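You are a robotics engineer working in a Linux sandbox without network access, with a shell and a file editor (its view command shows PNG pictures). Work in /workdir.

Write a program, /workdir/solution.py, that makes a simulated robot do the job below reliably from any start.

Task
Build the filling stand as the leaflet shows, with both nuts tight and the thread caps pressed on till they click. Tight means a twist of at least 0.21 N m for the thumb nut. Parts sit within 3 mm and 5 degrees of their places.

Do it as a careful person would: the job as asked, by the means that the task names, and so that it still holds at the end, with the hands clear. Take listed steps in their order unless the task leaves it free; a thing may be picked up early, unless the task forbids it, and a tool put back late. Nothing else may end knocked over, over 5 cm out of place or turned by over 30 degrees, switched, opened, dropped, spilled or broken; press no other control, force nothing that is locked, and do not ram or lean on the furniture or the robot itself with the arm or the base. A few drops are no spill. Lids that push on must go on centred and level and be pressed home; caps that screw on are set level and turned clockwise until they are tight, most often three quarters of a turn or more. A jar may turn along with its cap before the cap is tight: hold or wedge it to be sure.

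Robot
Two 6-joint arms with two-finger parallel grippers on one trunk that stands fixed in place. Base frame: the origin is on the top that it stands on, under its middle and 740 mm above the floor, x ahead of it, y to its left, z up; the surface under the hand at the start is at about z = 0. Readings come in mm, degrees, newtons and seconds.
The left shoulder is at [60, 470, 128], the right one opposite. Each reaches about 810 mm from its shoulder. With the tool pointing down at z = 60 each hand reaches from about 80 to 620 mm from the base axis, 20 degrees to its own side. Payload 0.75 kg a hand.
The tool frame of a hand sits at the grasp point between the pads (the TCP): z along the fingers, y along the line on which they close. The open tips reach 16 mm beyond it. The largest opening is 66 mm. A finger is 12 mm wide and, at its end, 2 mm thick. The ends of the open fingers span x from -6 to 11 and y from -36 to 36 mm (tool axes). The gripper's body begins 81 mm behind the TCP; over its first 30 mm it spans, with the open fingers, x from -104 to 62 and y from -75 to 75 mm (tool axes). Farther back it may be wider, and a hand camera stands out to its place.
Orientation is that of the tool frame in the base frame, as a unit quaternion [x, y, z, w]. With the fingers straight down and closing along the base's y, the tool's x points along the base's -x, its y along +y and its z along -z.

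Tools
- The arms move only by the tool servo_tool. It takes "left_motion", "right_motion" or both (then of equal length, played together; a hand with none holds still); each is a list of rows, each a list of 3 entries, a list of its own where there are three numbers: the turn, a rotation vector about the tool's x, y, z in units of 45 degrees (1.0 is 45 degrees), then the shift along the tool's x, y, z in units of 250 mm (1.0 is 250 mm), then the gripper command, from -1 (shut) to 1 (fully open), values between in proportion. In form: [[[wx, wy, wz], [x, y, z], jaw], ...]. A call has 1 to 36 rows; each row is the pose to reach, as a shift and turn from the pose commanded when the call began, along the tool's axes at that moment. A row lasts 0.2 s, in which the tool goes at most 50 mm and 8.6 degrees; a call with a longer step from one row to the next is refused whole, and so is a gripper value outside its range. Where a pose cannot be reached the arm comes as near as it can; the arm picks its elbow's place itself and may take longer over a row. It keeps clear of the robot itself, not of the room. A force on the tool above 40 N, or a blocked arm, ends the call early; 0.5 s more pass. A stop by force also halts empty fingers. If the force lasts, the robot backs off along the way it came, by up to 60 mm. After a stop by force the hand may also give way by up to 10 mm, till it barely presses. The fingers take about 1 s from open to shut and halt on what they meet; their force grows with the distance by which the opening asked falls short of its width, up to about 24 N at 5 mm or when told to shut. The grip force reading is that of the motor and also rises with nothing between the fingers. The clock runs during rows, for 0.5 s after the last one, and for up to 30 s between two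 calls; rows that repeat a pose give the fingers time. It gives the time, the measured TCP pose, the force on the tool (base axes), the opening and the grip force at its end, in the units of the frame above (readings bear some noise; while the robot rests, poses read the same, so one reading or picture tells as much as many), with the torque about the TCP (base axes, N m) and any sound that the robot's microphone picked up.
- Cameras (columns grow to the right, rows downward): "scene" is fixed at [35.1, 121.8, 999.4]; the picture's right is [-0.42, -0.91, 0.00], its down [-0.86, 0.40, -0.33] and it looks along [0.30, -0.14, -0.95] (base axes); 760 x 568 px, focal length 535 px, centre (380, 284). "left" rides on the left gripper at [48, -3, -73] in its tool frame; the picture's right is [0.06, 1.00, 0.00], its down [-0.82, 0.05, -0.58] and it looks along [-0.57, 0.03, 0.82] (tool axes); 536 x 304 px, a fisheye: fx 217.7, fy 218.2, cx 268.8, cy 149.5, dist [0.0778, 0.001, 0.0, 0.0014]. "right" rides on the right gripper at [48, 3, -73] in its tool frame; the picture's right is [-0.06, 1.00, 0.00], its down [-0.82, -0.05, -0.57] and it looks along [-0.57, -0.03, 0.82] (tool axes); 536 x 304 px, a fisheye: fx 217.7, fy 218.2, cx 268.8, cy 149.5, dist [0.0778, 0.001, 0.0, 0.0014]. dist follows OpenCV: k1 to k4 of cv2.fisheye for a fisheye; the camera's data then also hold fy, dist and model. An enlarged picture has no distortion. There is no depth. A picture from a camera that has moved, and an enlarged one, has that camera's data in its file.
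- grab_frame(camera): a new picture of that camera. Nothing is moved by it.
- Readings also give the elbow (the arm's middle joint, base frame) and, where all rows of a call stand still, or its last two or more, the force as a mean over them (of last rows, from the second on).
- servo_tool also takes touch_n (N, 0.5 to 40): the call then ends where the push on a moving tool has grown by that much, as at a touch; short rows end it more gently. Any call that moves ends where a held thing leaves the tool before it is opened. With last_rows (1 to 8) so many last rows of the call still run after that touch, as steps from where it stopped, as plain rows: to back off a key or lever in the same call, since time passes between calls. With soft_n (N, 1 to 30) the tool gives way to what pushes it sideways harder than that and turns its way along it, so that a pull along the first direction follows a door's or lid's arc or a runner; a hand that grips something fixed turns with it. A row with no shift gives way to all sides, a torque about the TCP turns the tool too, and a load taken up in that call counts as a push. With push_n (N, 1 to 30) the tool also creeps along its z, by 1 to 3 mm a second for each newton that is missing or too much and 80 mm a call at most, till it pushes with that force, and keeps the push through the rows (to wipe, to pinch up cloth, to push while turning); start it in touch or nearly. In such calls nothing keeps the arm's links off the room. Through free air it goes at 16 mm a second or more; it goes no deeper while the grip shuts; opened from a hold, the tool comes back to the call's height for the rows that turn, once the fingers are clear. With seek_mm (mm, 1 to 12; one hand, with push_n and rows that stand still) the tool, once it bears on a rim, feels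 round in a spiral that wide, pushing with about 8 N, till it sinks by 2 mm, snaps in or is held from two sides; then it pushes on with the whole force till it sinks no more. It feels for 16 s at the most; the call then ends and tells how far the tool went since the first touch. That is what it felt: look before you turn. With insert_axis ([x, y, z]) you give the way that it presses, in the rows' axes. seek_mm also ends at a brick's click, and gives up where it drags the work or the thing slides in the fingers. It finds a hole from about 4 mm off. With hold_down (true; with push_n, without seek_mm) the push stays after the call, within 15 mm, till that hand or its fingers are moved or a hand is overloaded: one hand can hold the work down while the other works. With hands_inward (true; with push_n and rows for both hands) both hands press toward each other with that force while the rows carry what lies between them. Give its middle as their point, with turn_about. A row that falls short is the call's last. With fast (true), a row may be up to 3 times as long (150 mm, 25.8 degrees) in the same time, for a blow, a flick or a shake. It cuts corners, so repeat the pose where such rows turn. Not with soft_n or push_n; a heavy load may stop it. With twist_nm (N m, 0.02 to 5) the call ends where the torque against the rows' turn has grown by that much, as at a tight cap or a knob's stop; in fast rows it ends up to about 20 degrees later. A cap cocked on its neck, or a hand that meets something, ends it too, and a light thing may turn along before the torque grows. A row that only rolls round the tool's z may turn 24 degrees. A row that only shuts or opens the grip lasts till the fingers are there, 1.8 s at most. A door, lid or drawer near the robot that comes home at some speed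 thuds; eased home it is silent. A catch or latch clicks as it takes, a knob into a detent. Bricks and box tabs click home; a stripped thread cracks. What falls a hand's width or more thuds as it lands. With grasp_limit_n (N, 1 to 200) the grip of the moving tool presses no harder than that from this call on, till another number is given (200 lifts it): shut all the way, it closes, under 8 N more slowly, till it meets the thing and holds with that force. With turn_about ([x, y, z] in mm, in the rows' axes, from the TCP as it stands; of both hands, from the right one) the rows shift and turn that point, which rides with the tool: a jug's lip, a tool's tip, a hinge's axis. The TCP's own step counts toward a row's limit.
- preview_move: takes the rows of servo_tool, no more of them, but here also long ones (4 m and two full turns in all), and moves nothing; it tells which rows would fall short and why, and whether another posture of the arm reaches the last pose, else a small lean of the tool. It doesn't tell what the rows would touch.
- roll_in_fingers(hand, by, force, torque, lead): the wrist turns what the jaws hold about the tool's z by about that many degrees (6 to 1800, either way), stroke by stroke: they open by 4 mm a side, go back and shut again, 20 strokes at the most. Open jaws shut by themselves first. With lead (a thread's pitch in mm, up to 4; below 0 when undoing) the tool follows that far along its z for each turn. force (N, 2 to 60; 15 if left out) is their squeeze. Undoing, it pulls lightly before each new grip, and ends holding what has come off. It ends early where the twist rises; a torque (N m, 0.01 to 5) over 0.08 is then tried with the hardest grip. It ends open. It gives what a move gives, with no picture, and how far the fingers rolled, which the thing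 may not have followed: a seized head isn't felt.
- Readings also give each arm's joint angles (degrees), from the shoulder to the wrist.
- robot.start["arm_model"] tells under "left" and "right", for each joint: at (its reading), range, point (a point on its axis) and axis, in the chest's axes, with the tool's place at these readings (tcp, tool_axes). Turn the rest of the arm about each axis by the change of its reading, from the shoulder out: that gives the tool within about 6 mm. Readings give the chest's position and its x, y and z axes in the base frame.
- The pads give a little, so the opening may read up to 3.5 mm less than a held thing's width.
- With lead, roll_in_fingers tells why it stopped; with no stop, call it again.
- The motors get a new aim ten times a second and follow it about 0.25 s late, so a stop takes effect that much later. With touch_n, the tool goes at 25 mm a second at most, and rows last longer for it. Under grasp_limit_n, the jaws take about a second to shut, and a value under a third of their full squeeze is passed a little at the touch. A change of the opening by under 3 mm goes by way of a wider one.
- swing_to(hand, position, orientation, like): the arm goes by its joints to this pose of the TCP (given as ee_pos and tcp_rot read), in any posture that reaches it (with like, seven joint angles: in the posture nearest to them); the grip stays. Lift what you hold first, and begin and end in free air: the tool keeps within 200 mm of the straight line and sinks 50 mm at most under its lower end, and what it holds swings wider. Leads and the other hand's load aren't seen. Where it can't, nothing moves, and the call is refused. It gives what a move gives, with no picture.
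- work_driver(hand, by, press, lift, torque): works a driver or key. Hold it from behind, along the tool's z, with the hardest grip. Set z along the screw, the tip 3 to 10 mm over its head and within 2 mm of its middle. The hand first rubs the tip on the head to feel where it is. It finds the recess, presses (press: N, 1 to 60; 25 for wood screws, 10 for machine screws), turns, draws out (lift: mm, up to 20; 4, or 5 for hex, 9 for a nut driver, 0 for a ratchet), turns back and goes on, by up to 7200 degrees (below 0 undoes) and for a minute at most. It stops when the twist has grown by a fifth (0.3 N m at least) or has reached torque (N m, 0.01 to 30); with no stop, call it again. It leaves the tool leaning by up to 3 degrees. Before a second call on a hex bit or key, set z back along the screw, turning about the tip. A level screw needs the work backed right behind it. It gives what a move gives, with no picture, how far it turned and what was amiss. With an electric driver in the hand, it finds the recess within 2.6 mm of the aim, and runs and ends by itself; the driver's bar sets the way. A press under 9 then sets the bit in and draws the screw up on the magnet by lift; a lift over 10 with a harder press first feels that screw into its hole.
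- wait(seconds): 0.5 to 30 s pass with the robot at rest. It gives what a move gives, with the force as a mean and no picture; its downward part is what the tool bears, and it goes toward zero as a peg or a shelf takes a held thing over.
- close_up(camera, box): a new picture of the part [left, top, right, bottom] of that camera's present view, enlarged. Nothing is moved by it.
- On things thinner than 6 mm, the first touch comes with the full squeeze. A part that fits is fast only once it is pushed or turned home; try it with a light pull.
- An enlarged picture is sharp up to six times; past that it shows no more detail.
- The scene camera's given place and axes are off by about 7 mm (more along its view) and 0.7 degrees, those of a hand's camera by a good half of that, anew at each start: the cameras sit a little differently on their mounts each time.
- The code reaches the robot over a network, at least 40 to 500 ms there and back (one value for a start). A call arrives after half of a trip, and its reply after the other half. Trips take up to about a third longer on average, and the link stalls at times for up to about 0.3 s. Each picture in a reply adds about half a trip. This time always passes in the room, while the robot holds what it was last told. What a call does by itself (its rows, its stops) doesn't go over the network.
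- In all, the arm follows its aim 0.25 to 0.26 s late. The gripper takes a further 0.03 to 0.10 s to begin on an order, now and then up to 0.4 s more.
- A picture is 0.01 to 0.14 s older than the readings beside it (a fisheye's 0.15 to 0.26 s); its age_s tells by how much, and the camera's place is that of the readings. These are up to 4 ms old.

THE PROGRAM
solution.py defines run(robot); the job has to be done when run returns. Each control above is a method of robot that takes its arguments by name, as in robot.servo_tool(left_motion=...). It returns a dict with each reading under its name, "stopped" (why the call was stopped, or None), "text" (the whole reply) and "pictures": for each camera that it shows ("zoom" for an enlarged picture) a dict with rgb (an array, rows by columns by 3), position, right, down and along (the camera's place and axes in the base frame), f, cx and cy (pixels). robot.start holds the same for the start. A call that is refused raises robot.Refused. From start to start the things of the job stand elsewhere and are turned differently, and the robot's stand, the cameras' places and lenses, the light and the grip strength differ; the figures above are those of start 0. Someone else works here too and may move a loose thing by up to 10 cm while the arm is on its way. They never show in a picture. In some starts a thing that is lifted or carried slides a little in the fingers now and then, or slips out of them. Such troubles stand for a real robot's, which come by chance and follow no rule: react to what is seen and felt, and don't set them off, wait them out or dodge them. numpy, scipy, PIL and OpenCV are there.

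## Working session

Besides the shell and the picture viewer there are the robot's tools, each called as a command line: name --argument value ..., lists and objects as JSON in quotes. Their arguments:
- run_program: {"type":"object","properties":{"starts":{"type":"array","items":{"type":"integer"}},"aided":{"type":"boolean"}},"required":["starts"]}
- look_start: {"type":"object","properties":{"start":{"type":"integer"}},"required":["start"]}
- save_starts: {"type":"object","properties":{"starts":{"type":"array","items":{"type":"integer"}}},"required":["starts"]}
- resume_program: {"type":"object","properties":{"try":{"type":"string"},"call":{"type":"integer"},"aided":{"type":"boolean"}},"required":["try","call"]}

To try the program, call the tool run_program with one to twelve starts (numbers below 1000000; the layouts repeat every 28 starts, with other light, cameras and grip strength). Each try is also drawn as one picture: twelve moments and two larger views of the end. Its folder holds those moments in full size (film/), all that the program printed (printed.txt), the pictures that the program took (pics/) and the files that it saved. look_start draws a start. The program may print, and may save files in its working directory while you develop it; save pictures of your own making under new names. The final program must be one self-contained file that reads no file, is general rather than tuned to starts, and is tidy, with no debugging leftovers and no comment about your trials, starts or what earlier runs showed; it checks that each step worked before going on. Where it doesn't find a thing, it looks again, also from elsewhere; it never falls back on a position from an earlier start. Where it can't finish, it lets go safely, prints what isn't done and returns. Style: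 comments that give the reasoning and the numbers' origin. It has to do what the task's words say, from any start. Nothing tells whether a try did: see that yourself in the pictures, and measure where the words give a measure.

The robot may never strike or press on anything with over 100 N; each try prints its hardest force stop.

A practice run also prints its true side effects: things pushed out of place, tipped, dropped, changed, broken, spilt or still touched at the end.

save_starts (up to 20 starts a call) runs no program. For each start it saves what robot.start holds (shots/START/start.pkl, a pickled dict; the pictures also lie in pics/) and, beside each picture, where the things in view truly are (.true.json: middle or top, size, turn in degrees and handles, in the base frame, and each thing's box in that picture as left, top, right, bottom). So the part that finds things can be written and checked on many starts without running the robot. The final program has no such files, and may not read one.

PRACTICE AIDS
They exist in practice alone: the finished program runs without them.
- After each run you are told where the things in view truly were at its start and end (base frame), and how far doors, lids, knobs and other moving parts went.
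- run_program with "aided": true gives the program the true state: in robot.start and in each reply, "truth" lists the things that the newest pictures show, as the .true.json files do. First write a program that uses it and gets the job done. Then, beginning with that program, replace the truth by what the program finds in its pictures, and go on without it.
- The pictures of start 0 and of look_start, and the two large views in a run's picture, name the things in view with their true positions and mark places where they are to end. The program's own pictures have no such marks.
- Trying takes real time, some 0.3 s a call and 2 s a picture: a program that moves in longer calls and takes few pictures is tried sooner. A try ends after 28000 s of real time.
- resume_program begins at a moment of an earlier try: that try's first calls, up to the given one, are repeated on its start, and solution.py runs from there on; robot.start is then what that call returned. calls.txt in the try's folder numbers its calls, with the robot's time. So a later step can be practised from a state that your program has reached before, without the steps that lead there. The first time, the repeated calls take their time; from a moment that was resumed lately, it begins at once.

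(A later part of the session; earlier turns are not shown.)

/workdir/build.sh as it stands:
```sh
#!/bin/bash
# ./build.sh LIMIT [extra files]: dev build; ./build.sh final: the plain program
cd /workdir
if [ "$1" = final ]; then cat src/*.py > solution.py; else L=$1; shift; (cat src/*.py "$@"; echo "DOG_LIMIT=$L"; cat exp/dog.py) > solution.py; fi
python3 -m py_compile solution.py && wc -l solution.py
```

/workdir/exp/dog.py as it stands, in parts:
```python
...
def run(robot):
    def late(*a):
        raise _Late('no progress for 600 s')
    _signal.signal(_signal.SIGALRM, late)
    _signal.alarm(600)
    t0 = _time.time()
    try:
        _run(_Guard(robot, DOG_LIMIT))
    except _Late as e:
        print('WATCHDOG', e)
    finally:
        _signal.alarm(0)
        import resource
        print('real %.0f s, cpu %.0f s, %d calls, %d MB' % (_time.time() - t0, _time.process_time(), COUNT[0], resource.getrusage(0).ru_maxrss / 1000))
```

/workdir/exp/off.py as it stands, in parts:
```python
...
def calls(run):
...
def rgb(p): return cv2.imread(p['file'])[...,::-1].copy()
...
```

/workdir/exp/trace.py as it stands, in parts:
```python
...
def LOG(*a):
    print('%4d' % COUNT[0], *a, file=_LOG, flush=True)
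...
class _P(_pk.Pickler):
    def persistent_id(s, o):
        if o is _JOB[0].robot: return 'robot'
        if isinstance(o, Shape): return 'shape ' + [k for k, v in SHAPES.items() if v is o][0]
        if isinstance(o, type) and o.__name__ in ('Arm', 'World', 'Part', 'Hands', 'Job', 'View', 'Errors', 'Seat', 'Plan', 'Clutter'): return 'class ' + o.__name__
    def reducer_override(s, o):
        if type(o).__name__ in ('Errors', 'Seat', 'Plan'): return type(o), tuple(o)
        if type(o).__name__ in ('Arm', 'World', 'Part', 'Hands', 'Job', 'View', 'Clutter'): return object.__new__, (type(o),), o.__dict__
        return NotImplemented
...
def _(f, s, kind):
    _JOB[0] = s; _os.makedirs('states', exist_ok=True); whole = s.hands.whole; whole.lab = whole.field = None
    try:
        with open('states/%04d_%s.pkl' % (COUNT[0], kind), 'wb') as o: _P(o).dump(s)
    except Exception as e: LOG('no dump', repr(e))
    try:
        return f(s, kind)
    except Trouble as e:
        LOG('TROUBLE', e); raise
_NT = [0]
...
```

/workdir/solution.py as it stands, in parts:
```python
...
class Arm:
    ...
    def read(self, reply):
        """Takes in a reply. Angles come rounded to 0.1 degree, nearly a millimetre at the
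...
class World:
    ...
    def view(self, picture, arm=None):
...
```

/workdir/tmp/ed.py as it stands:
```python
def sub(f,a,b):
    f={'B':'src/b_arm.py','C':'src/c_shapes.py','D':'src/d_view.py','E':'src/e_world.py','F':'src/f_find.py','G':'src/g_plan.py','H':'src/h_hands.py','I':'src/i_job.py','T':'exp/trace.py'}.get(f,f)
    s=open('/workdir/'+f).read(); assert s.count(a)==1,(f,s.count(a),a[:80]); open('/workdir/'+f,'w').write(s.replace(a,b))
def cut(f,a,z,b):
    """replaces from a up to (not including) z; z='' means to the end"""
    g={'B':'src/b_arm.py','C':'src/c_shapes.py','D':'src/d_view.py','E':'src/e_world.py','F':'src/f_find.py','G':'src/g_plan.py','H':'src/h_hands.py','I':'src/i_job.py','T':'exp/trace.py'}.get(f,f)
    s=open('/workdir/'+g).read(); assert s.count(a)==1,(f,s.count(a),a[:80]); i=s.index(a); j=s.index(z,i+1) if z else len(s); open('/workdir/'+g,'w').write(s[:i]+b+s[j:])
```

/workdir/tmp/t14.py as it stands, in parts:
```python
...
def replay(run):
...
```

run_program --starts '[0,1,2,3,4,6,7,11]' --aided true

```text
start 0: the program crashed; ended at 126 s after 43 calls; force stops 0; side effects: none; picture: runs/013_start0/film.png
truly, at the start (base frame, mm): stand base middle [298.0, -110.0, 111.0], turned -87.0 degrees; drip tray middle [408.0, -90.0, 11.0], turned -89.0 degrees; uncapped bottle middle [293.0, -457.0, 77.0], turned 155.0 degrees; filling funnel middle [346.0, 107.0, 41.0], turned -92.0 degrees; funnel rail middle [509.0, -115.0, 18.0], turned -90.0 degrees; uncapped bottle middle [565.0, -418.0, 77.0], turned 100.0 degrees; filling funnel middle [569.0, 166.0, 39.0], turned 108.0 degrees; strainer middle [381.0, -407.0, 9.0], turned -13.0 degrees; strainer middle [220.0, -371.0, 9.0], turned 31.0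 degrees; uncapped bottle middle [341.0, -316.0, 77.0], turned -21.0 degrees; filling funnel middle [258.0, 109.0, 41.0], turned -92.0 degrees; funnel lid middle [360.0, 232.0, 13.0], turned -72.0 degrees; funnel lid middle [477.0, 231.0, 13.0], turned 98.0 degrees; spacer middle [148.0, 143.0, 25.0], turned 77.0 degrees; strainer middle [138.0, -105.0, 9.0], turned 10.0 degrees; spacer middle [470.0, -297.0, 25.0], turned 140.0 degrees
truly, at the end (base frame, mm): stand base middle [298.0, -110.0, 111.0], turned -87.0 degrees; drip tray middle [408.0, -90.0, 11.0], turned -89.0 degrees; uncapped bottle middle [293.0, -457.0, 77.0], turned 155.0 degrees; filling funnel middle [346.0, 107.0, 41.0], turned -92.0 degrees; funnel rail middle [509.0, -115.0, 18.0], turned -90.0 degrees; uncapped bottle middle [565.0, -418.0, 77.0], turned 100.0 degrees; filling funnel middle [569.0, 166.0, 39.0], turned 108.0 degrees; strainer middle [381.0, -407.0, 9.0], turned -13.0 degrees; strainer middle [220.0, -371.0, 9.0], turned 31.0 degrees; uncapped bottle middle [341.0, -316.0, 77.0], turned -21.0 degrees; filling funnel middle [258.0, 109.0, 41.0], turned -92.0 degrees; funnel lid middle [360.0, 232.0, 13.0], turned -72.0 degrees; funnel lid middle [477.0, 231.0, 13.0], turned 98.0 degrees; spacer middle [148.0, 143.0, 25.0], turned 77.0 degrees; strainer middle [138.0, -105.0, 9.0], turned 10.0 degrees; spacer middle [470.0, -297.0, 25.0], turned 140.0 degrees
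  File "solution.py", line 1880, in run
    _run(_Guard(robot, DOG_LIMIT))
    ~~~~^^^^^^^^^^^^^^^^^^^^^^^^^^
  File "solution.py", line 1740, in run
    Job(robot).build()
    ~~~~~~~~~~~~~~~~^^
  File "solution.py", line 1731, in build
    while steps and self.step(steps[0]):
                    ~~~~~~~~~^^^^^^^^^^
  File "solution.py", line 1715, in step
    if self.advance(kind):
       ~~~~~~~~~~~~^^^^^^
  File "solution.py", line 1762, in <lambda>
    f = getattr(cls, name); setattr(cls, name, lambda s, *a, **k: g(f, s, *a, **k))
                                                                  ~^^^^^^^^^^^^^^^
  File "solution.py", line 1828, in _
    return f(s, kind)
  File "solution.py", line 1688, in advance
    hands.pick(self.plan)
    ~~~~~~~~~~^^^^^^^^^^^
  File "solution.py", line 1762, in <lambda>
    f = getattr(cls, name); setattr(cls, name, lambda s, *a, **k: g(f, s, *a, **k))
                                                                  ~^^^^^^^^^^^^^^^
  File "solution.py", line 1797, in _
    LOG('PICK', P.part.kind, s.world.where(P.part)[:3, 3].round(), P.arm.side, 'cost %.1f lean %.0f' % (P.cost, between(-g[:3, 2], Z) / DEG), 'to', seat_pose(s.world, P.seat)[:3, 3].round()); return f(s, P)
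                                                                                                                                                                                                       ~^^^^^^
  File "solution.py", line 1409, in pick
    if not self.inspect(arm, part, PUSHED):
           ~~~~~~~~~~~~^^^^^^^^^^^^^^^^^^^
  File "solution.py", line 1316, in inspect
    shares = refit(self.look(arm, part))
  File "solution.py", line 1315, in <lambda>
    refit = lambda view: world.refit(view, parts, suspects, SEEN * (np.arange(len(parts)) == 0))
                         ~~~~~~~~~~~^^^^^^^^^^^^^^^^^^^^^^^^^^^^^^^^^^^^^^^^^^^^^^^^^^^^^^^^^^^^
  File "solution.py", line 1762, in <lambda>
    f = getattr(cls, name); setattr(cls, name, lambda s, *a, **k: g(f, s, *a, **k))
                                                                  ~^^^^^^^^^^^^^^^
  File "solution.py", line 1770, in _
    _P(o).dump((s, view, parts, suspects, least)); s.clutter, s.P, view.lab, view.field, _ = keep
    ~~~~~~~~~~^^^^^^^^^^^^^^^^^^^^^^^^^^^^^^^^^^^
_pickle.PicklingError: Can't pickle <class '<run_path>.Solid'>: import of module '<run_path>' failed

start 1: the program crashed; ended at 122 s after 43 calls; force stops 0; side effects: none; picture: runs/013_start1/film.png
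truly, at the start (base frame, mm): stand base middle [327.0, -172.0, 111.0], turned -93.0 degrees; drip tray middle [433.0, -169.0, 11.0], turned -90.0 degrees; uncapped bottle middle [154.0, -125.0, 77.0], turned -167.0 degrees; filling funnel middle [177.0, 64.0, 39.0], turned 90.0 degrees; funnel rail middle [506.0, -144.0, 18.0], turned -89.0 degrees; uncapped bottle middle [338.0, -463.0, 77.0], turned 125.0 degrees; filling funnel middle [551.0, 120.0, 39.0], turned -151.0 degrees; strainer middle [455.0, -428.0, 9.0], turned 157.0 degrees; strainer middle [596.0, -515.0, 9.0], turned -41.0 degrees; uncapped bottle middle [434.0, -341.0, 77.0], turned -85.0 degrees; filling funnel middle [404.0, 125.0, 39.0], turned -174.0 degrees; funnel lid middle [196.0, -35.0, 13.0], turned -10.0 degrees; funnel lid middle [55.0, 114.0, 13.0], turned -25.0 degrees; spacer middle [220.0, -148.0, 25.0], turned -153.0 degrees; strainer middle [114.0, -314.0, 9.0], turned -131.0 degrees; spacer middle [252.0, -388.0, 25.0], turned 109.0 degrees
truly, at the end (base frame, mm): stand base middle [327.0, -172.0, 111.0], turned -93.0 degrees; drip tray middle [433.0, -169.0, 11.0], turned -90.0 degrees; uncapped bottle middle [154.0, -125.0, 77.0], turned -167.0 degrees; filling funnel middle [177.0, 64.0, 39.0], turned 90.0 degrees; funnel rail middle [506.0, -144.0, 18.0], turned -89.0 degrees; uncapped bottle middle [338.0, -463.0, 77.0], turned 125.0 degrees; filling funnel middle [551.0, 120.0, 39.0], turned -151.0 degrees; strainer middle [455.0, -428.0, 9.0], turned 157.0 degrees; uncapped bottle middle [434.0, -341.0, 77.0], turned -85.0 degrees; filling funnel middle [404.0, 125.0, 39.0], turned -174.0 degrees; funnel lid middle [196.0, -35.0, 13.0], turned -10.0 degrees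; funnel lid middle [55.0, 114.0, 13.0], turned -25.0 degrees; spacer middle [220.0, -148.0, 25.0], turned -153.0 degrees; strainer middle [114.0, -314.0, 9.0], turned -131.0 degrees; spacer middle [252.0, -388.0, 25.0], turned 109.0 degrees; funnel lid middle [192.0, 169.0, 13.0], turned -90.0 degrees
  File "solution.py", line 1880, in run
    _run(_Guard(robot, DOG_LIMIT))
    ~~~~^^^^^^^^^^^^^^^^^^^^^^^^^^
  File "solution.py", line 1740, in run
    Job(robot).build()
    ~~~~~~~~~~~~~~~~^^
  File "solution.py", line 1731, in build
    while steps and self.step(steps[0]):
                    ~~~~~~~~~^^^^^^^^^^
  File "solution.py", line 1715, in step
    if self.advance(kind):
       ~~~~~~~~~~~~^^^^^^
  File "solution.py", line 1762, in <lambda>
    f = getattr(cls, name); setattr(cls, name, lambda s, *a, **k: g(f, s, *a, **k))
                                                                  ~^^^^^^^^^^^^^^^
  File "solution.py", line 1828, in _
    return f(s, kind)
  File "solution.py", line 1688, in advance
    hands.pick(self.plan)
    ~~~~~~~~~~^^^^^^^^^^^
  File "solution.py", line 1762, in <lambda>
    f = getattr(cls, name); setattr(cls, name, lambda s, *a, **k: g(f, s, *a, **k))
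                                                                  ~^^^^^^^^^^^^^^^
  File "solution.py", line 1797, in _
    LOG('PICK', P.part.kind, s.world.where(P.part)[:3, 3].round(), P.arm.side, 'cost %.1f lean %.0f' % (P.cost, between(-g[:3, 2], Z) / DEG), 'to', seat_pose(s.world, P.seat)[:3, 3].round()); return f(s, P)
                                                                                                                                                                                                       ~^^^^^^
  File "solution.py", line 1409, in pick
    if not self.inspect(arm, part, PUSHED):
           ~~~~~~~~~~~~^^^^^^^^^^^^^^^^^^^
  File "solution.py", line 1316, in inspect
    shares = refit(self.look(arm, part))
  File "solution.py", line 1315, in <lambda>
    refit = lambda view: world.refit(view, parts, suspects, SEEN * (np.arange(len(parts)) == 0))
                         ~~~~~~~~~~~^^^^^^^^^^^^^^^^^^^^^^^^^^^^^^^^^^^^^^^^^^^^^^^^^^^^^^^^^^^^
  File "solution.py", line 1762, in <lambda>
    f = getattr(cls, name); setattr(cls, name, lambda s, *a, **k: g(f, s, *a, **k))
                                                                  ~^^^^^^^^^^^^^^^
  File "solution.py", line 1770, in _
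    _P(o).dump((s, view, parts, suspects, least)); s.clutter, s.P, view.lab, view.field, _ = keep
    ~~~~~~~~~~^^^^^^^^^^^^^^^^^^^^^^^^^^^^^^^^^^^
_pickle.PicklingError: Can't pickle <class '<run_path>.Solid'>: import of module '<run_path>' failed

start 2: the program crashed; ended at 129 s after 44 calls; force stops 0; side effects: none; picture: runs/013_start2/film.png
truly, at the start (base frame, mm): stand base middle [325.0, -102.0, 111.0], turned -88.0 degrees; drip tray middle [428.0, -115.0, 11.0], turned -90.0 degrees; uncapped bottle middle [62.0, -130.0, 77.0], turned -69.0 degrees; filling funnel middle [485.0, 151.0, 39.0], turned -103.0 degrees; funnel rail middle [499.0, -107.0, 18.0], turned -91.0 degrees; uncapped bottle middle [123.0, -266.0, 77.0], turned 26.0 degrees; filling funnel middle [216.0, -73.0, 39.0], turned 95.0 degrees; strainer middle [322.0, -423.0, 9.0], turned 54.0 degrees; strainer middle [260.0, -331.0, 9.0], turned -141.0 degrees; uncapped bottle middle [418.0, -364.0, 77.0], turned -74.0 degrees; filling funnel middle [208.0, 15.0, 39.0], turned 85.0 degrees; funnel lid middle [374.0, 204.0, 13.0], turned 91.0 degrees; funnel lid middle [102.0, 102.0, 13.0], turned -129.0 degrees; spacer middle [198.0, -273.0, 25.0], turned 60.0 degrees; strainer middle [408.0, -463.0, 9.0], turned -52.0 degrees; spacer middle [202.0, -205.0, 25.0], turned -60.0 degrees
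truly, at the end (base frame, mm): stand base middle [325.0, -102.0, 111.0], turned -88.0 degrees; drip tray middle [428.0, -115.0, 11.0], turned -90.0 degrees; uncapped bottle middle [62.0, -130.0, 77.0], turned -69.0 degrees; filling funnel middle [485.0, 151.0, 39.0], turned -103.0 degrees; funnel rail middle [499.0, -107.0, 18.0], turned -91.0 degrees; uncapped bottle middle [123.0, -266.0, 77.0], turned 26.0 degrees; filling funnel middle [216.0, -73.0, 39.0], turned 95.0 degrees; strainer middle [322.0, -423.0, 9.0], turned 54.0 degrees; strainer middle [260.0, -331.0, 9.0], turned -141.0 degrees; uncapped bottle middle [418.0, -364.0, 77.0], turned -74.0 degrees; filling funnel middle [208.0, 15.0, 39.0], turned 85.0 degrees; funnel lid middle [374.0, 204.0, 13.0], turned 91.0 degrees; funnel lid middle [102.0, 102.0, 13.0], turned -129.0 degrees; spacer middle [198.0, -273.0, 25.0], turned 60.0 degrees; strainer middle [408.0, -463.0, 9.0], turned -52.0 degrees; spacer middle [202.0, -205.0, 25.0], turned -60.0 degrees
  File "solution.py", line 1880, in run
    _run(_Guard(robot, DOG_LIMIT))
    ~~~~^^^^^^^^^^^^^^^^^^^^^^^^^^
  File "solution.py", line 1740, in run
    Job(robot).build()
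    ~~~~~~~~~~~~~~~~^^
  File "solution.py", line 1731, in build
    while steps and self.step(steps[0]):
                    ~~~~~~~~~^^^^^^^^^^
  File "solution.py", line 1715, in step
    if self.advance(kind):
       ~~~~~~~~~~~~^^^^^^
  File "solution.py", line 1762, in <lambda>
    f = getattr(cls, name); setattr(cls, name, lambda s, *a, **k: g(f, s, *a, **k))
                                                                  ~^^^^^^^^^^^^^^^
  File "solution.py", line 1828, in _
    return f(s, kind)
  File "solution.py", line 1688, in advance
    hands.pick(self.plan)
    ~~~~~~~~~~^^^^^^^^^^^
  File "solution.py", line 1762, in <lambda>
    f = getattr(cls, name); setattr(cls, name, lambda s, *a, **k: g(f, s, *a, **k))
                                                                  ~^^^^^^^^^^^^^^^
  File "solution.py", line 1797, in _
    LOG('PICK', P.part.kind, s.world.where(P.part)[:3, 3].round(), P.arm.side, 'cost %.1f lean %.0f' % (P.cost, between(-g[:3, 2], Z) / DEG), 'to', seat_pose(s.world, P.seat)[:3, 3].round()); return f(s, P)
                                                                                                                                                                                                       ~^^^^^^
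  File "solution.py", line 1409, in pick
    if not self.inspect(arm, part, PUSHED):
           ~~~~~~~~~~~~^^^^^^^^^^^^^^^^^^^
  File "solution.py", line 1316, in inspect
    shares = refit(self.look(arm, part))
  File "solution.py", line 1315, in <lambda>
    refit = lambda view: world.refit(view, parts, suspects, SEEN * (np.arange(len(parts)) == 0))
                         ~~~~~~~~~~~^^^^^^^^^^^^^^^^^^^^^^^^^^^^^^^^^^^^^^^^^^^^^^^^^^^^^^^^^^^^
  File "solution.py", line 1762, in <lambda>
    f = getattr(cls, name); setattr(cls, name, lambda s, *a, **k: g(f, s, *a, **k))
                                                                  ~^^^^^^^^^^^^^^^
  File "solution.py", line 1770, in _
    _P(o).dump((s, view, parts, suspects, least)); s.clutter, s.P, view.lab, view.field, _ = keep
    ~~~~~~~~~~^^^^^^^^^^^^^^^^^^^^^^^^^^^^^^^^^^^
_pickle.PicklingError: Can't pickle <class '<run_path>.Solid'>: import of module '<run_path>' failed

start 3: the program crashed; ended at 126 s after 44 calls; force stops 0; side effects: none; picture: runs/013_start3/film.png
truly, at the start (base frame, mm): stand base middle [318.0, -115.0, 111.0], turned -90.0 degrees; drip tray middle [420.0, -138.0, 11.0], turned -91.0 degrees; uncapped bottle middle [357.0, -396.0, 77.0], turned -133.0 degrees; filling funnel middle [114.0, -146.0, 39.0], turned 178.0 degrees; funnel rail middle [502.0, -123.0, 18.0], turned -91.0 degrees; uncapped bottle middle [111.0, -293.0, 77.0], turned -121.0 degrees; filling funnel middle [444.0, 98.0, 41.0], turned -94.0 degrees; strainer middle [462.0, -341.0, 9.0], turned -81.0 degrees; strainer middle [579.0, -451.0, 9.0], turned -154.0 degrees; uncapped bottle middle [336.0, -311.0, 77.0], turned -21.0 degrees; filling funnel middle [138.0, -66.0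, 39.0], turned 87.0 degrees; funnel lid middle [324.0, 231.0, 13.0], turned -71.0 degrees; funnel lid middle [605.0, 125.0, 13.0], turned 147.0 degrees; spacer middle [98.0, 46.0, 25.0], turned -141.0 degrees; strainer middle [396.0, -474.0, 9.0], turned -167.0 degrees; spacer middle [185.0, -233.0, 25.0], turned 123.0 degrees
truly, at the end (base frame, mm): stand base middle [318.0, -115.0, 111.0], turned -90.0 degrees; drip tray middle [420.0, -138.0, 11.0], turned -91.0 degrees; uncapped bottle middle [357.0, -396.0, 77.0], turned -133.0 degrees; filling funnel middle [114.0, -146.0, 39.0], turned 178.0 degrees; funnel rail middle [502.0, -123.0, 18.0], turned -91.0 degrees; uncapped bottle middle [111.0, -293.0, 77.0], turned -121.0 degrees; filling funnel middle [444.0, 98.0, 41.0], turned -94.0 degrees; strainer middle [462.0, -341.0, 9.0], turned -81.0 degrees; strainer middle [579.0, -451.0, 9.0], turned -154.0 degrees; uncapped bottle middle [336.0, -311.0, 77.0], turned -21.0 degrees; filling funnel middle [138.0, -66.0, 39.0], turned 87.0 degrees; funnel lid middle [324.0, 231.0, 13.0], turned -71.0 degrees; funnel lid middle [605.0, 125.0, 13.0], turned 147.0 degrees; spacer middle [98.0, 46.0, 25.0], turned -141.0 degrees; strainer middle [396.0, -474.0, 9.0], turned -167.0 degrees; spacer middle [185.0, -233.0, 25.0], turned 123.0 degrees
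  File "solution.py", line 1880, in run
    _run(_Guard(robot, DOG_LIMIT))
    ~~~~^^^^^^^^^^^^^^^^^^^^^^^^^^
  File "solution.py", line 1740, in run
    Job(robot).build()
    ~~~~~~~~~~~~~~~~^^
  File "solution.py", line 1731, in build
    while steps and self.step(steps[0]):
                    ~~~~~~~~~^^^^^^^^^^
  File "solution.py", line 1715, in step
    if self.advance(kind):
       ~~~~~~~~~~~~^^^^^^
  File "solution.py", line 1762, in <lambda>
    f = getattr(cls, name); setattr(cls, name, lambda s, *a, **k: g(f, s, *a, **k))
                                                                  ~^^^^^^^^^^^^^^^
  File "solution.py", line 1828, in _
    return f(s, kind)
  File "solution.py", line 1688, in advance
    hands.pick(self.plan)
    ~~~~~~~~~~^^^^^^^^^^^
  File "solution.py", line 1762, in <lambda>
    f = getattr(cls, name); setattr(cls, name, lambda s, *a, **k: g(f, s, *a, **k))
                                                                  ~^^^^^^^^^^^^^^^
  File "solution.py", line 1797, in _
    LOG('PICK', P.part.kind, s.world.where(P.part)[:3, 3].round(), P.arm.side, 'cost %.1f lean %.0f' % (P.cost, between(-g[:3, 2], Z) / DEG), 'to', seat_pose(s.world, P.seat)[:3, 3].round()); return f(s, P)
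                                                                                                                                                                                                       ~^^^^^^
  File "solution.py", line 1409, in pick
    if not self.inspect(arm, part, PUSHED):
           ~~~~~~~~~~~~^^^^^^^^^^^^^^^^^^^
  File "solution.py", line 1316, in inspect
    shares = refit(self.look(arm, part))
  File "solution.py", line 1315, in <lambda>
    refit = lambda view: world.refit(view, parts, suspects, SEEN * (np.arange(len(parts)) == 0))
                         ~~~~~~~~~~~^^^^^^^^^^^^^^^^^^^^^^^^^^^^^^^^^^^^^^^^^^^^^^^^^^^^^^^^^^^^
  File "solution.py", line 1762, in <lambda>
    f = getattr(cls, name); setattr(cls, name, lambda s, *a, **k: g(f, s, *a, **k))
                                                                  ~^^^^^^^^^^^^^^^
  File "solution.py", line 1770, in _
    _P(o).dump((s, view, parts, suspects, least)); s.clutter, s.P, view.lab, view.field, _ = keep
    ~~~~~~~~~~^^^^^^^^^^^^^^^^^^^^^^^^^^^^^^^^^^^
_pickle.PicklingError: Can't pickle <class '<run_path>.Solid'>: import of module '<run_path>' failed

start 4: the program crashed; ended at 132 s after 44 calls; force stops 0; side effects: none; picture: runs/013_start4/film.png
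truly, at the start (base frame, mm): stand base middle [333.0, -106.0, 111.0], turned -89.0 degrees; drip tray middle [428.0, -115.0, 11.0], turned -90.0 degrees; uncapped bottle middle [267.0, -489.0, 77.0], turned 89.0 degrees; filling funnel middle [296.0, 147.0, 39.0], turned 3.0 degrees; funnel rail middle [501.0, -104.0, 18.0], turned -90.0 degrees; uncapped bottle middle [207.0, -297.0, 77.0], turned 112.0 degrees; filling funnel middle [432.0, 148.0, 39.0], turned -91.0 degrees; strainer middle [546.0, -397.0, 9.0], turned -54.0 degrees; strainer middle [285.0, -317.0, 9.0], turned 99.0 degrees; uncapped bottle middle [378.0, -332.0, 77.0], turned -145.0 degrees; filling funnel middle [139.0, -93.0, 39.0], turned 99.0 degrees; funnel lid middle [139.0, 212.0, 13.0], turned 38.0 degrees; funnel lid middle [533.0, 180.0, 13.0], turned 159.0 degrees; spacer middle [170.0, -15.0, 25.0], turned -23.0 degrees; strainer middle [383.0, -448.0, 9.0], turned 158.0 degrees; spacer middle [140.0, -369.0, 25.0], turned -104.0 degrees
truly, at the end (base frame, mm): stand base middle [333.0, -106.0, 111.0], turned -89.0 degrees; drip tray middle [428.0, -115.0, 11.0], turned -90.0 degrees; uncapped bottle middle [267.0, -489.0, 77.0], turned 89.0 degrees; filling funnel middle [296.0, 147.0, 39.0], turned 3.0 degrees; funnel rail middle [501.0, -104.0, 18.0], turned -90.0 degrees; uncapped bottle middle [207.0, -297.0, 77.0], turned 112.0 degrees; filling funnel middle [432.0, 148.0, 39.0], turned -91.0 degrees; strainer middle [546.0, -397.0, 9.0], turned -54.0 degrees; strainer middle [285.0, -317.0, 9.0], turned 99.0 degrees; uncapped bottle middle [378.0, -332.0, 77.0], turned -145.0 degrees; filling funnel middle [139.0, -93.0, 39.0], turned 99.0 degrees; funnel lid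 middle [139.0, 212.0, 13.0], turned 38.0 degrees; funnel lid middle [533.0, 180.0, 13.0], turned 159.0 degrees; spacer middle [170.0, -15.0, 25.0], turned -23.0 degrees; strainer middle [383.0, -448.0, 9.0], turned 158.0 degrees; spacer middle [140.0, -369.0, 25.0], turned -104.0 degrees
  File "solution.py", line 1880, in run
    _run(_Guard(robot, DOG_LIMIT))
    ~~~~^^^^^^^^^^^^^^^^^^^^^^^^^^
  File "solution.py", line 1740, in run
    Job(robot).build()
    ~~~~~~~~~~~~~~~~^^
  File "solution.py", line 1731, in build
    while steps and self.step(steps[0]):
                    ~~~~~~~~~^^^^^^^^^^
  File "solution.py", line 1715, in step
    if self.advance(kind):
       ~~~~~~~~~~~~^^^^^^
  File "solution.py", line 1762, in <lambda>
    f = getattr(cls, name); setattr(cls, name, lambda s, *a, **k: g(f, s, *a, **k))
                                                                  ~^^^^^^^^^^^^^^^
  File "solution.py", line 1828, in _
    return f(s, kind)
  File "solution.py", line 1688, in advance
    hands.pick(self.plan)
    ~~~~~~~~~~^^^^^^^^^^^
  File "solution.py", line 1762, in <lambda>
    f = getattr(cls, name); setattr(cls, name, lambda s, *a, **k: g(f, s, *a, **k))
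                                                                  ~^^^^^^^^^^^^^^^
  File "solution.py", line 1797, in _
    LOG('PICK', P.part.kind, s.world.where(P.part)[:3, 3].round(), P.arm.side, 'cost %.1f lean %.0f' % (P.cost, between(-g[:3, 2], Z) / DEG), 'to', seat_pose(s.world, P.seat)[:3, 3].round()); return f(s, P)
                                                                                                                                                                                                       ~^^^^^^
  File "solution.py", line 1409, in pick
    if not self.inspect(arm, part, PUSHED):
           ~~~~~~~~~~~~^^^^^^^^^^^^^^^^^^^
  File "solution.py", line 1316, in inspect
    shares = refit(self.look(arm, part))
  File "solution.py", line 1315, in <lambda>
    refit = lambda view: world.refit(view, parts, suspects, SEEN * (np.arange(len(parts)) == 0))
                         ~~~~~~~~~~~^^^^^^^^^^^^^^^^^^^^^^^^^^^^^^^^^^^^^^^^^^^^^^^^^^^^^^^^^^^^
  File "solution.py", line 1762, in <lambda>
    f = getattr(cls, name); setattr(cls, name, lambda s, *a, **k: g(f, s, *a, **k))
                                                                  ~^^^^^^^^^^^^^^^
  File "solution.py", line 1770, in _
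    _P(o).dump((s, view, parts, suspects, least)); s.clutter, s.P, view.lab, view.field, _ = keep
    ~~~~~~~~~~^^^^^^^^^^^^^^^^^^^^^^^^^^^^^^^^^^^
_pickle.PicklingError: Can't pickle <class '<run_path>.Solid'>: import of module '<run_path>' failed

start 6: the program crashed; ended at 123 s after 44 calls; force stops 0; side effects: none; picture: runs/013_start6/film.png
truly, at the start (base frame, mm): stand base middle [314.0, -179.0, 111.0], turned -93.0 degrees; drip tray middle [430.0, -172.0, 11.0], turned -93.0 degrees; uncapped bottle middle [217.0, -522.0, 77.0], turned 110.0 degrees; filling funnel middle [257.0, 138.0, 39.0], turned 0.0 degrees; funnel rail middle [509.0, -165.0, 18.0], turned -90.0 degrees; uncapped bottle middle [436.0, -496.0, 77.0], turned 32.0 degrees; filling funnel middle [505.0, 48.0, 22.0], turned 62.0 degrees; strainer middle [456.0, -371.0, 9.0], turned 146.0 degrees; strainer middle [153.0, -272.0, 9.0], turned -3.0 degrees; uncapped bottle middle [187.0, -372.0, 77.0], turned 45.0 degrees; filling funnel middle [260.0, 47.0, 41.0], turned -90.0 degrees; funnel lid middle [599.0, 133.0, 13.0], turned -155.0 degrees; funnel lid middle [387.0, 176.0, 13.0], turned 144.0 degrees; spacer middle [88.0, -142.0, 25.0], turned 39.0 degrees; strainer middle [553.0, -533.0, 9.0], turned 141.0 degrees; spacer middle [300.0, -406.0, 25.0], turned -51.0 degrees
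truly, at the end (base frame, mm): stand base middle [314.0, -179.0, 111.0], turned -93.0 degrees; drip tray middle [430.0, -172.0, 11.0], turned -93.0 degrees; uncapped bottle middle [217.0, -522.0, 77.0], turned 110.0 degrees; filling funnel middle [257.0, 138.0, 39.0], turned 0.0 degrees; funnel rail middle [509.0, -165.0, 18.0], turned -90.0 degrees; uncapped bottle middle [436.0, -496.0, 77.0], turned 32.0 degrees; filling funnel middle [505.0, 48.0, 22.0], turned 62.0 degrees; strainer middle [456.0, -371.0, 9.0], turned 146.0 degrees; strainer middle [153.0, -272.0, 9.0], turned -3.0 degrees; uncapped bottle middle [187.0, -372.0, 77.0], turned 45.0 degrees; filling funnel middle [260.0, 47.0, 41.0], turned -90.0 degrees; funnel lid middle [599.0, 133.0, 13.0], turned -155.0 degrees; funnel lid middle [387.0, 176.0, 13.0], turned 144.0 degrees; spacer middle [88.0, -142.0, 25.0], turned 39.0 degrees; strainer middle [553.0, -533.0, 9.0], turned 141.0 degrees; spacer middle [300.0, -406.0, 25.0], turned -51.0 degrees
  File "solution.py", line 1880, in run
    _run(_Guard(robot, DOG_LIMIT))
    ~~~~^^^^^^^^^^^^^^^^^^^^^^^^^^
  File "solution.py", line 1740, in run
    Job(robot).build()
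    ~~~~~~~~~~~~~~~~^^
  File "solution.py", line 1731, in build
    while steps and self.step(steps[0]):
                    ~~~~~~~~~^^^^^^^^^^
  File "solution.py", line 1715, in step
    if self.advance(kind):
       ~~~~~~~~~~~~^^^^^^
  File "solution.py", line 1762, in <lambda>
    f = getattr(cls, name); setattr(cls, name, lambda s, *a, **k: g(f, s, *a, **k))
                                                                  ~^^^^^^^^^^^^^^^
  File "solution.py", line 1828, in _
    return f(s, kind)
  File "solution.py", line 1688, in advance
    hands.pick(self.plan)
    ~~~~~~~~~~^^^^^^^^^^^
  File "solution.py", line 1762, in <lambda>
    f = getattr(cls, name); setattr(cls, name, lambda s, *a, **k: g(f, s, *a, **k))
                                                                  ~^^^^^^^^^^^^^^^
  File "solution.py", line 1797, in _
    LOG('PICK', P.part.kind, s.world.where(P.part)[:3, 3].round(), P.arm.side, 'cost %.1f lean %.0f' % (P.cost, between(-g[:3, 2], Z) / DEG), 'to', seat_pose(s.world, P.seat)[:3, 3].round()); return f(s, P)
                                                                                                                                                                                                       ~^^^^^^
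  File "solution.py", line 1409, in pick
    if not self.inspect(arm, part, PUSHED):
           ~~~~~~~~~~~~^^^^^^^^^^^^^^^^^^^
  File "solution.py", line 1316, in inspect
    shares = refit(self.look(arm, part))
  File "solution.py", line 1315, in <lambda>
    refit = lambda view: world.refit(view, parts, suspects, SEEN * (np.arange(len(parts)) == 0))
                         ~~~~~~~~~~~^^^^^^^^^^^^^^^^^^^^^^^^^^^^^^^^^^^^^^^^^^^^^^^^^^^^^^^^^^^^
  File "solution.py", line 1762, in <lambda>
    f = getattr(cls, name); setattr(cls, name, lambda s, *a, **k: g(f, s, *a, **k))
                                                                  ~^^^^^^^^^^^^^^^
  File "solution.py", line 1770, in _
    _P(o).dump((s, view, parts, suspects, least)); s.clutter, s.P, view.lab, view.field, _ = keep
    ~~~~~~~~~~^^^^^^^^^^^^^^^^^^^^^^^^^^^^^^^^^^^
_pickle.PicklingError: Can't pickle <class '<run_path>.Solid'>: import of module '<run_path>' failed

start 7: the program crashed; ended at 134 s after 44 calls; force stops 0; side effects: none; picture: runs/013_start7/film.png
truly, at the start (base frame, mm): stand base middle [313.0, -140.0, 111.0], turned -90.0 degrees; drip tray middle [421.0, -140.0, 11.0], turned -90.0 degrees; uncapped bottle middle [496.0, -322.0, 77.0], turned -154.0 degrees; filling funnel middle [42.0, 152.0, 39.0], turned 102.0 degrees; funnel rail middle [509.0, -115.0, 18.0], turned -90.0 degrees; uncapped bottle middle [145.0, -336.0, 77.0], turned -28.0 degrees; filling funnel middle [93.0, 9.0, 39.0], turned -96.0 degrees; strainer middle [130.0, -252.0, 9.0], turned 121.0 degrees; strainer middle [466.0, -403.0, 9.0], turned -15.0 degrees; uncapped bottle middle [391.0, -475.0, 77.0], turned 101.0 degrees; filling funnel middle [80.0, -98.0, 39.0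], turned 83.0 degrees; funnel lid middle [435.0, 178.0, 13.0], turned 121.0 degrees; funnel lid middle [504.0, 283.0, 13.0], turned -135.0 degrees; spacer middle [236.0, -120.0, 25.0], turned 133.0 degrees; strainer middle [252.0, -456.0, 9.0], turned 16.0 degrees; spacer middle [360.0, -371.0, 25.0], turned -3.0 degrees
truly, at the end (base frame, mm): stand base middle [313.0, -140.0, 111.0], turned -90.0 degrees; drip tray middle [421.0, -140.0, 11.0], turned -90.0 degrees; uncapped bottle middle [496.0, -322.0, 77.0], turned -154.0 degrees; filling funnel middle [42.0, 152.0, 39.0], turned 102.0 degrees; funnel rail middle [509.0, -115.0, 18.0], turned -90.0 degrees; uncapped bottle middle [145.0, -336.0, 77.0], turned -28.0 degrees; filling funnel middle [93.0, 9.0, 39.0], turned -96.0 degrees; strainer middle [130.0, -252.0, 9.0], turned 121.0 degrees; strainer middle [466.0, -403.0, 9.0], turned -15.0 degrees; uncapped bottle middle [391.0, -475.0, 77.0], turned 101.0 degrees; filling funnel middle [80.0, -98.0, 39.0], turned 83.0 degrees; funnel lid middle [435.0, 178.0, 13.0], turned 121.0 degrees; funnel lid middle [504.0, 283.0, 13.0], turned -135.0 degrees; spacer middle [236.0, -120.0, 25.0], turned 133.0 degrees; strainer middle [252.0, -456.0, 9.0], turned 16.0 degrees; spacer middle [360.0, -371.0, 25.0], turned -3.0 degrees
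  File "solution.py", line 1880, in run
    _run(_Guard(robot, DOG_LIMIT))
    ~~~~^^^^^^^^^^^^^^^^^^^^^^^^^^
  File "solution.py", line 1740, in run
    Job(robot).build()
    ~~~~~~~~~~~~~~~~^^
  File "solution.py", line 1731, in build
    while steps and self.step(steps[0]):
                    ~~~~~~~~~^^^^^^^^^^
  File "solution.py", line 1715, in step
    if self.advance(kind):
       ~~~~~~~~~~~~^^^^^^
  File "solution.py", line 1762, in <lambda>
    f = getattr(cls, name); setattr(cls, name, lambda s, *a, **k: g(f, s, *a, **k))
                                                                  ~^^^^^^^^^^^^^^^
  File "solution.py", line 1828, in _
    return f(s, kind)
  File "solution.py", line 1688, in advance
    hands.pick(self.plan)
    ~~~~~~~~~~^^^^^^^^^^^
  File "solution.py", line 1762, in <lambda>
    f = getattr(cls, name); setattr(cls, name, lambda s, *a, **k: g(f, s, *a, **k))
                                                                  ~^^^^^^^^^^^^^^^
  File "solution.py", line 1797, in _
    LOG('PICK', P.part.kind, s.world.where(P.part)[:3, 3].round(), P.arm.side, 'cost %.1f lean %.0f' % (P.cost, between(-g[:3, 2], Z) / DEG), 'to', seat_pose(s.world, P.seat)[:3, 3].round()); return f(s, P)
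                                                                                                                                                                                                       ~^^^^^^
  File "solution.py", line 1409, in pick
    if not self.inspect(arm, part, PUSHED):
           ~~~~~~~~~~~~^^^^^^^^^^^^^^^^^^^
  File "solution.py", line 1316, in inspect
    shares = refit(self.look(arm, part))
  File "solution.py", line 1315, in <lambda>
    refit = lambda view: world.refit(view, parts, suspects, SEEN * (np.arange(len(parts)) == 0))
                         ~~~~~~~~~~~^^^^^^^^^^^^^^^^^^^^^^^^^^^^^^^^^^^^^^^^^^^^^^^^^^^^^^^^^^^^
  File "solution.py", line 1762, in <lambda>
    f = getattr(cls, name); setattr(cls, name, lambda s, *a, **k: g(f, s, *a, **k))
                                                                  ~^^^^^^^^^^^^^^^
  File "solution.py", line 1770, in _
    _P(o).dump((s, view, parts, suspects, least)); s.clutter, s.P, view.lab, view.field, _ = keep
    ~~~~~~~~~~^^^^^^^^^^^^^^^^^^^^^^^^^^^^^^^^^^^
_pickle.PicklingError: Can't pickle <class '<run_path>.Solid'>: import of module '<run_path>' failed

start 11: the program crashed; ended at 130 s after 44 calls; force stops 0; side effects: none; picture: runs/013_start11/film.png
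truly, at the start (base frame, mm): stand base middle [296.0, -103.0, 111.0], turned -81.0 degrees; drip tray middle [422.0, -155.0, 11.0], turned -94.0 degrees; uncapped bottle middle [465.0, -460.0, 77.0], turned 178.0 degrees; filling funnel middle [348.0, 97.0, 41.0], turned -90.0 degrees; funnel rail middle [509.0, -115.0, 18.0], turned -90.0 degrees; uncapped bottle middle [387.0, -396.0, 77.0], turned 2.0 degrees; filling funnel middle [556.0, 245.0, 39.0], turned 76.0 degrees; strainer middle [296.0, -321.0, 9.0], turned 161.0 degrees; strainer middle [534.0, -452.0, 9.0], turned 174.0 degrees; uncapped bottle middle [469.0, -357.0, 77.0], turned -138.0 degrees; filling funnel middle [151.0, 47.0, 39.0], turned -74.0 degrees; funnel lid middle [320.0, 192.0, 13.0], turned 123.0 degrees; funnel lid middle [469.0, 185.0, 13.0], turned -94.0 degrees; spacer middle [428.0, 14.0, 25.0], turned 169.0 degrees; strainer middle [300.0, -412.0, 9.0], turned -18.0 degrees; spacer middle [122.0, -94.0, 25.0], turned -85.0 degrees
truly, at the end (base frame, mm): stand base middle [296.0, -103.0, 111.0], turned -81.0 degrees; drip tray middle [422.0, -155.0, 11.0], turned -94.0 degrees; uncapped bottle middle [465.0, -460.0, 77.0], turned 178.0 degrees; filling funnel middle [348.0, 97.0, 41.0], turned -90.0 degrees; funnel rail middle [509.0, -115.0, 18.0], turned -90.0 degrees; uncapped bottle middle [387.0, -396.0, 77.0], turned 2.0 degrees; filling funnel middle [556.0, 245.0, 39.0], turned 76.0 degrees; strainer middle [296.0, -321.0, 9.0], turned 161.0 degrees; strainer middle [534.0, -452.0, 9.0], turned 174.0 degrees; uncapped bottle middle [469.0, -357.0, 77.0], turned -138.0 degrees; filling funnel middle [151.0, 47.0, 39.0], turned -74.0 degrees; funnel lid middle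 [320.0, 192.0, 13.0], turned 123.0 degrees; funnel lid middle [469.0, 185.0, 13.0], turned -94.0 degrees; spacer middle [428.0, 14.0, 25.0], turned 169.0 degrees; strainer middle [300.0, -412.0, 9.0], turned -18.0 degrees; spacer middle [122.0, -94.0, 25.0], turned -85.0 degrees
  File "solution.py", line 1880, in run
    _run(_Guard(robot, DOG_LIMIT))
    ~~~~^^^^^^^^^^^^^^^^^^^^^^^^^^
  File "solution.py", line 1740, in run
    Job(robot).build()
    ~~~~~~~~~~~~~~~~^^
  File "solution.py", line 1731, in build
    while steps and self.step(steps[0]):
                    ~~~~~~~~~^^^^^^^^^^
  File "solution.py", line 1715, in step
    if self.advance(kind):
       ~~~~~~~~~~~~^^^^^^
  File "solution.py", line 1762, in <lambda>
    f = getattr(cls, name); setattr(cls, name, lambda s, *a, **k: g(f, s, *a, **k))
                                                                  ~^^^^^^^^^^^^^^^
  File "solution.py", line 1828, in _
    return f(s, kind)
  File "solution.py", line 1688, in advance
    hands.pick(self.plan)
    ~~~~~~~~~~^^^^^^^^^^^
  File "solution.py", line 1762, in <lambda>
    f = getattr(cls, name); setattr(cls, name, lambda s, *a, **k: g(f, s, *a, **k))
                                                                  ~^^^^^^^^^^^^^^^
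  File "solution.py", line 1797, in _
    LOG('PICK', P.part.kind, s.world.where(P.part)[:3, 3].round(), P.arm.side, 'cost %.1f lean %.0f' % (P.cost, between(-g[:3, 2], Z) / DEG), 'to', seat_pose(s.world, P.seat)[:3, 3].round()); return f(s, P)
                                                                                                                                                                                                       ~^^^^^^
  File "solution.py", line 1409, in pick
    if not self.inspect(arm, part, PUSHED):
           ~~~~~~~~~~~~^^^^^^^^^^^^^^^^^^^
  File "solution.py", line 1316, in inspect
    shares = refit(self.look(arm, part))
  File "solution.py", line 1315, in <lambda>
    refit = lambda view: world.refit(view, parts, suspects, SEEN * (np.arange(len(parts)) == 0))
                         ~~~~~~~~~~~^^^^^^^^^^^^^^^^^^^^^^^^^^^^^^^^^^^^^^^^^^^^^^^^^^^^^^^^^^^^
  File "solution.py", line 1762, in <lambda>
    f = getattr(cls, name); setattr(cls, name, lambda s, *a, **k: g(f, s, *a, **k))
                                                                  ~^^^^^^^^^^^^^^^
  File "solution.py", line 1770, in _
    _P(o).dump((s, view, parts, suspects, least)); s.clutter, s.P, view.lab, view.field, _ = keep
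    ~~~~~~~~~~^^^^^^^^^^^^^^^^^^^^^^^^^^^^^^^^^^^
_pickle.PicklingError: Can't pickle <class '<run_path>.Solid'>: import of module '<run_path>' failed
```

```bash
cd /workdir; export OMP_NUM_THREADS=1; python3 - <<'E'
exec(open('/workdir/tmp/ed.py').read())
sub('T',"'Seat', 'Plan', 'Clutter'): return 'class '","'Seat', 'Plan', 'Clutter', 'Solid'): return 'class '")
sub('T',"'Job', 'View', 'Clutter'): return object","'Job', 'View', 'Clutter', 'Solid'): return object")
sub('T',"""            _P(o).dump((s, view, parts, suspects, least)); s.clutter, s.P, view.lab, view.field, _ = keep""","""            try: _P(o).dump((s, view, parts, suspects, least))
            except Exception as e: LOG('no dump', repr(e))
            s.clutter, s.P, view.lab, view.field, _ = keep""")
sub('exp/dog.py',"""    finally:
        _signal.alarm(0)""","""    except Exception as e:
        import traceback
        open('crash.txt', 'w').write(traceback.format_exc()); print('CRASH', repr(e)[:150])
    finally:
        _signal.alarm(0)""")
open('exp/replay.py','w').write('''# replays the logged replies of a try to the built solution.py (smoke test): RUN
import sys,os,runpy,pickle,glob,cv2,shutil
src=open('/workdir/exp/off.py').read(); exec(src[src.index('def calls'):src.index('class Fake')])
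C=calls(os.path.abspath(sys.argv[1])); shutil.rmtree('/tmp/rp',ignore_errors=True); os.makedirs('/tmp/rp'); os.chdir('/tmp/rp')
def full(r):
    r=dict(r); r['pictures']={k:dict(p,rgb=rgb(p)) if p.get('file') else p for k,p in r['pictures'].items()}; return r
class R:
    class Refused(Exception): pass
    start=full(C[0][2]); i=0
    def __getattr__(s,n):
        def f(**k):
            R.i+=1
            if R.i>=len(C) or C[R.i][0]!=n: raise SystemExit('diverged or ended at %d: %s'%(R.i,n))
            if isinstance(C[R.i][2],str): raise R.Refused(C[R.i][2])
            return full(C[R.i][2])
        return f
runpy.run_path('/workdir/solution.py')['run'](R())
''')
E
./build.sh 3000 exp/trace.py; python3 exp/replay.py runs/013_start0; cat /tmp/rp/trace.txt /tmp/rp/crash.txt; ls -la /tmp/rp/fits; df -h /workdir | tail -1; du -sh runs
```

```text
1891 solution.py
real 37 s, cpu 36 s, 44 calls, 299 MB
  40 SURVEY 22 missing [] cpu 33 [ 53. 136.  32.] []
  40 PICK tray [404. -92.  -0.] right cost 2.4 lean 10 to [ 293. -111.   14.]
  43    fit tray loose hand t78 moved [ 0.8 -0.1 -0.  -0.   0.   0. ]
total 188
drwxr-xr-x 2 agent agent   4096 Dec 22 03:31 .
drwxr-xr-x 4 agent agent   4096 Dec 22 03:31 ..
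-rw-r--r-- 1 agent agent 181662 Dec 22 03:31 0043.pkl
/dev/vda        252G  2.8G   79G   4% /
1.4G	runsdiverged or ended at 44: servo_tool
cat: /tmp/rp/crash.txt: No such file or directory
```

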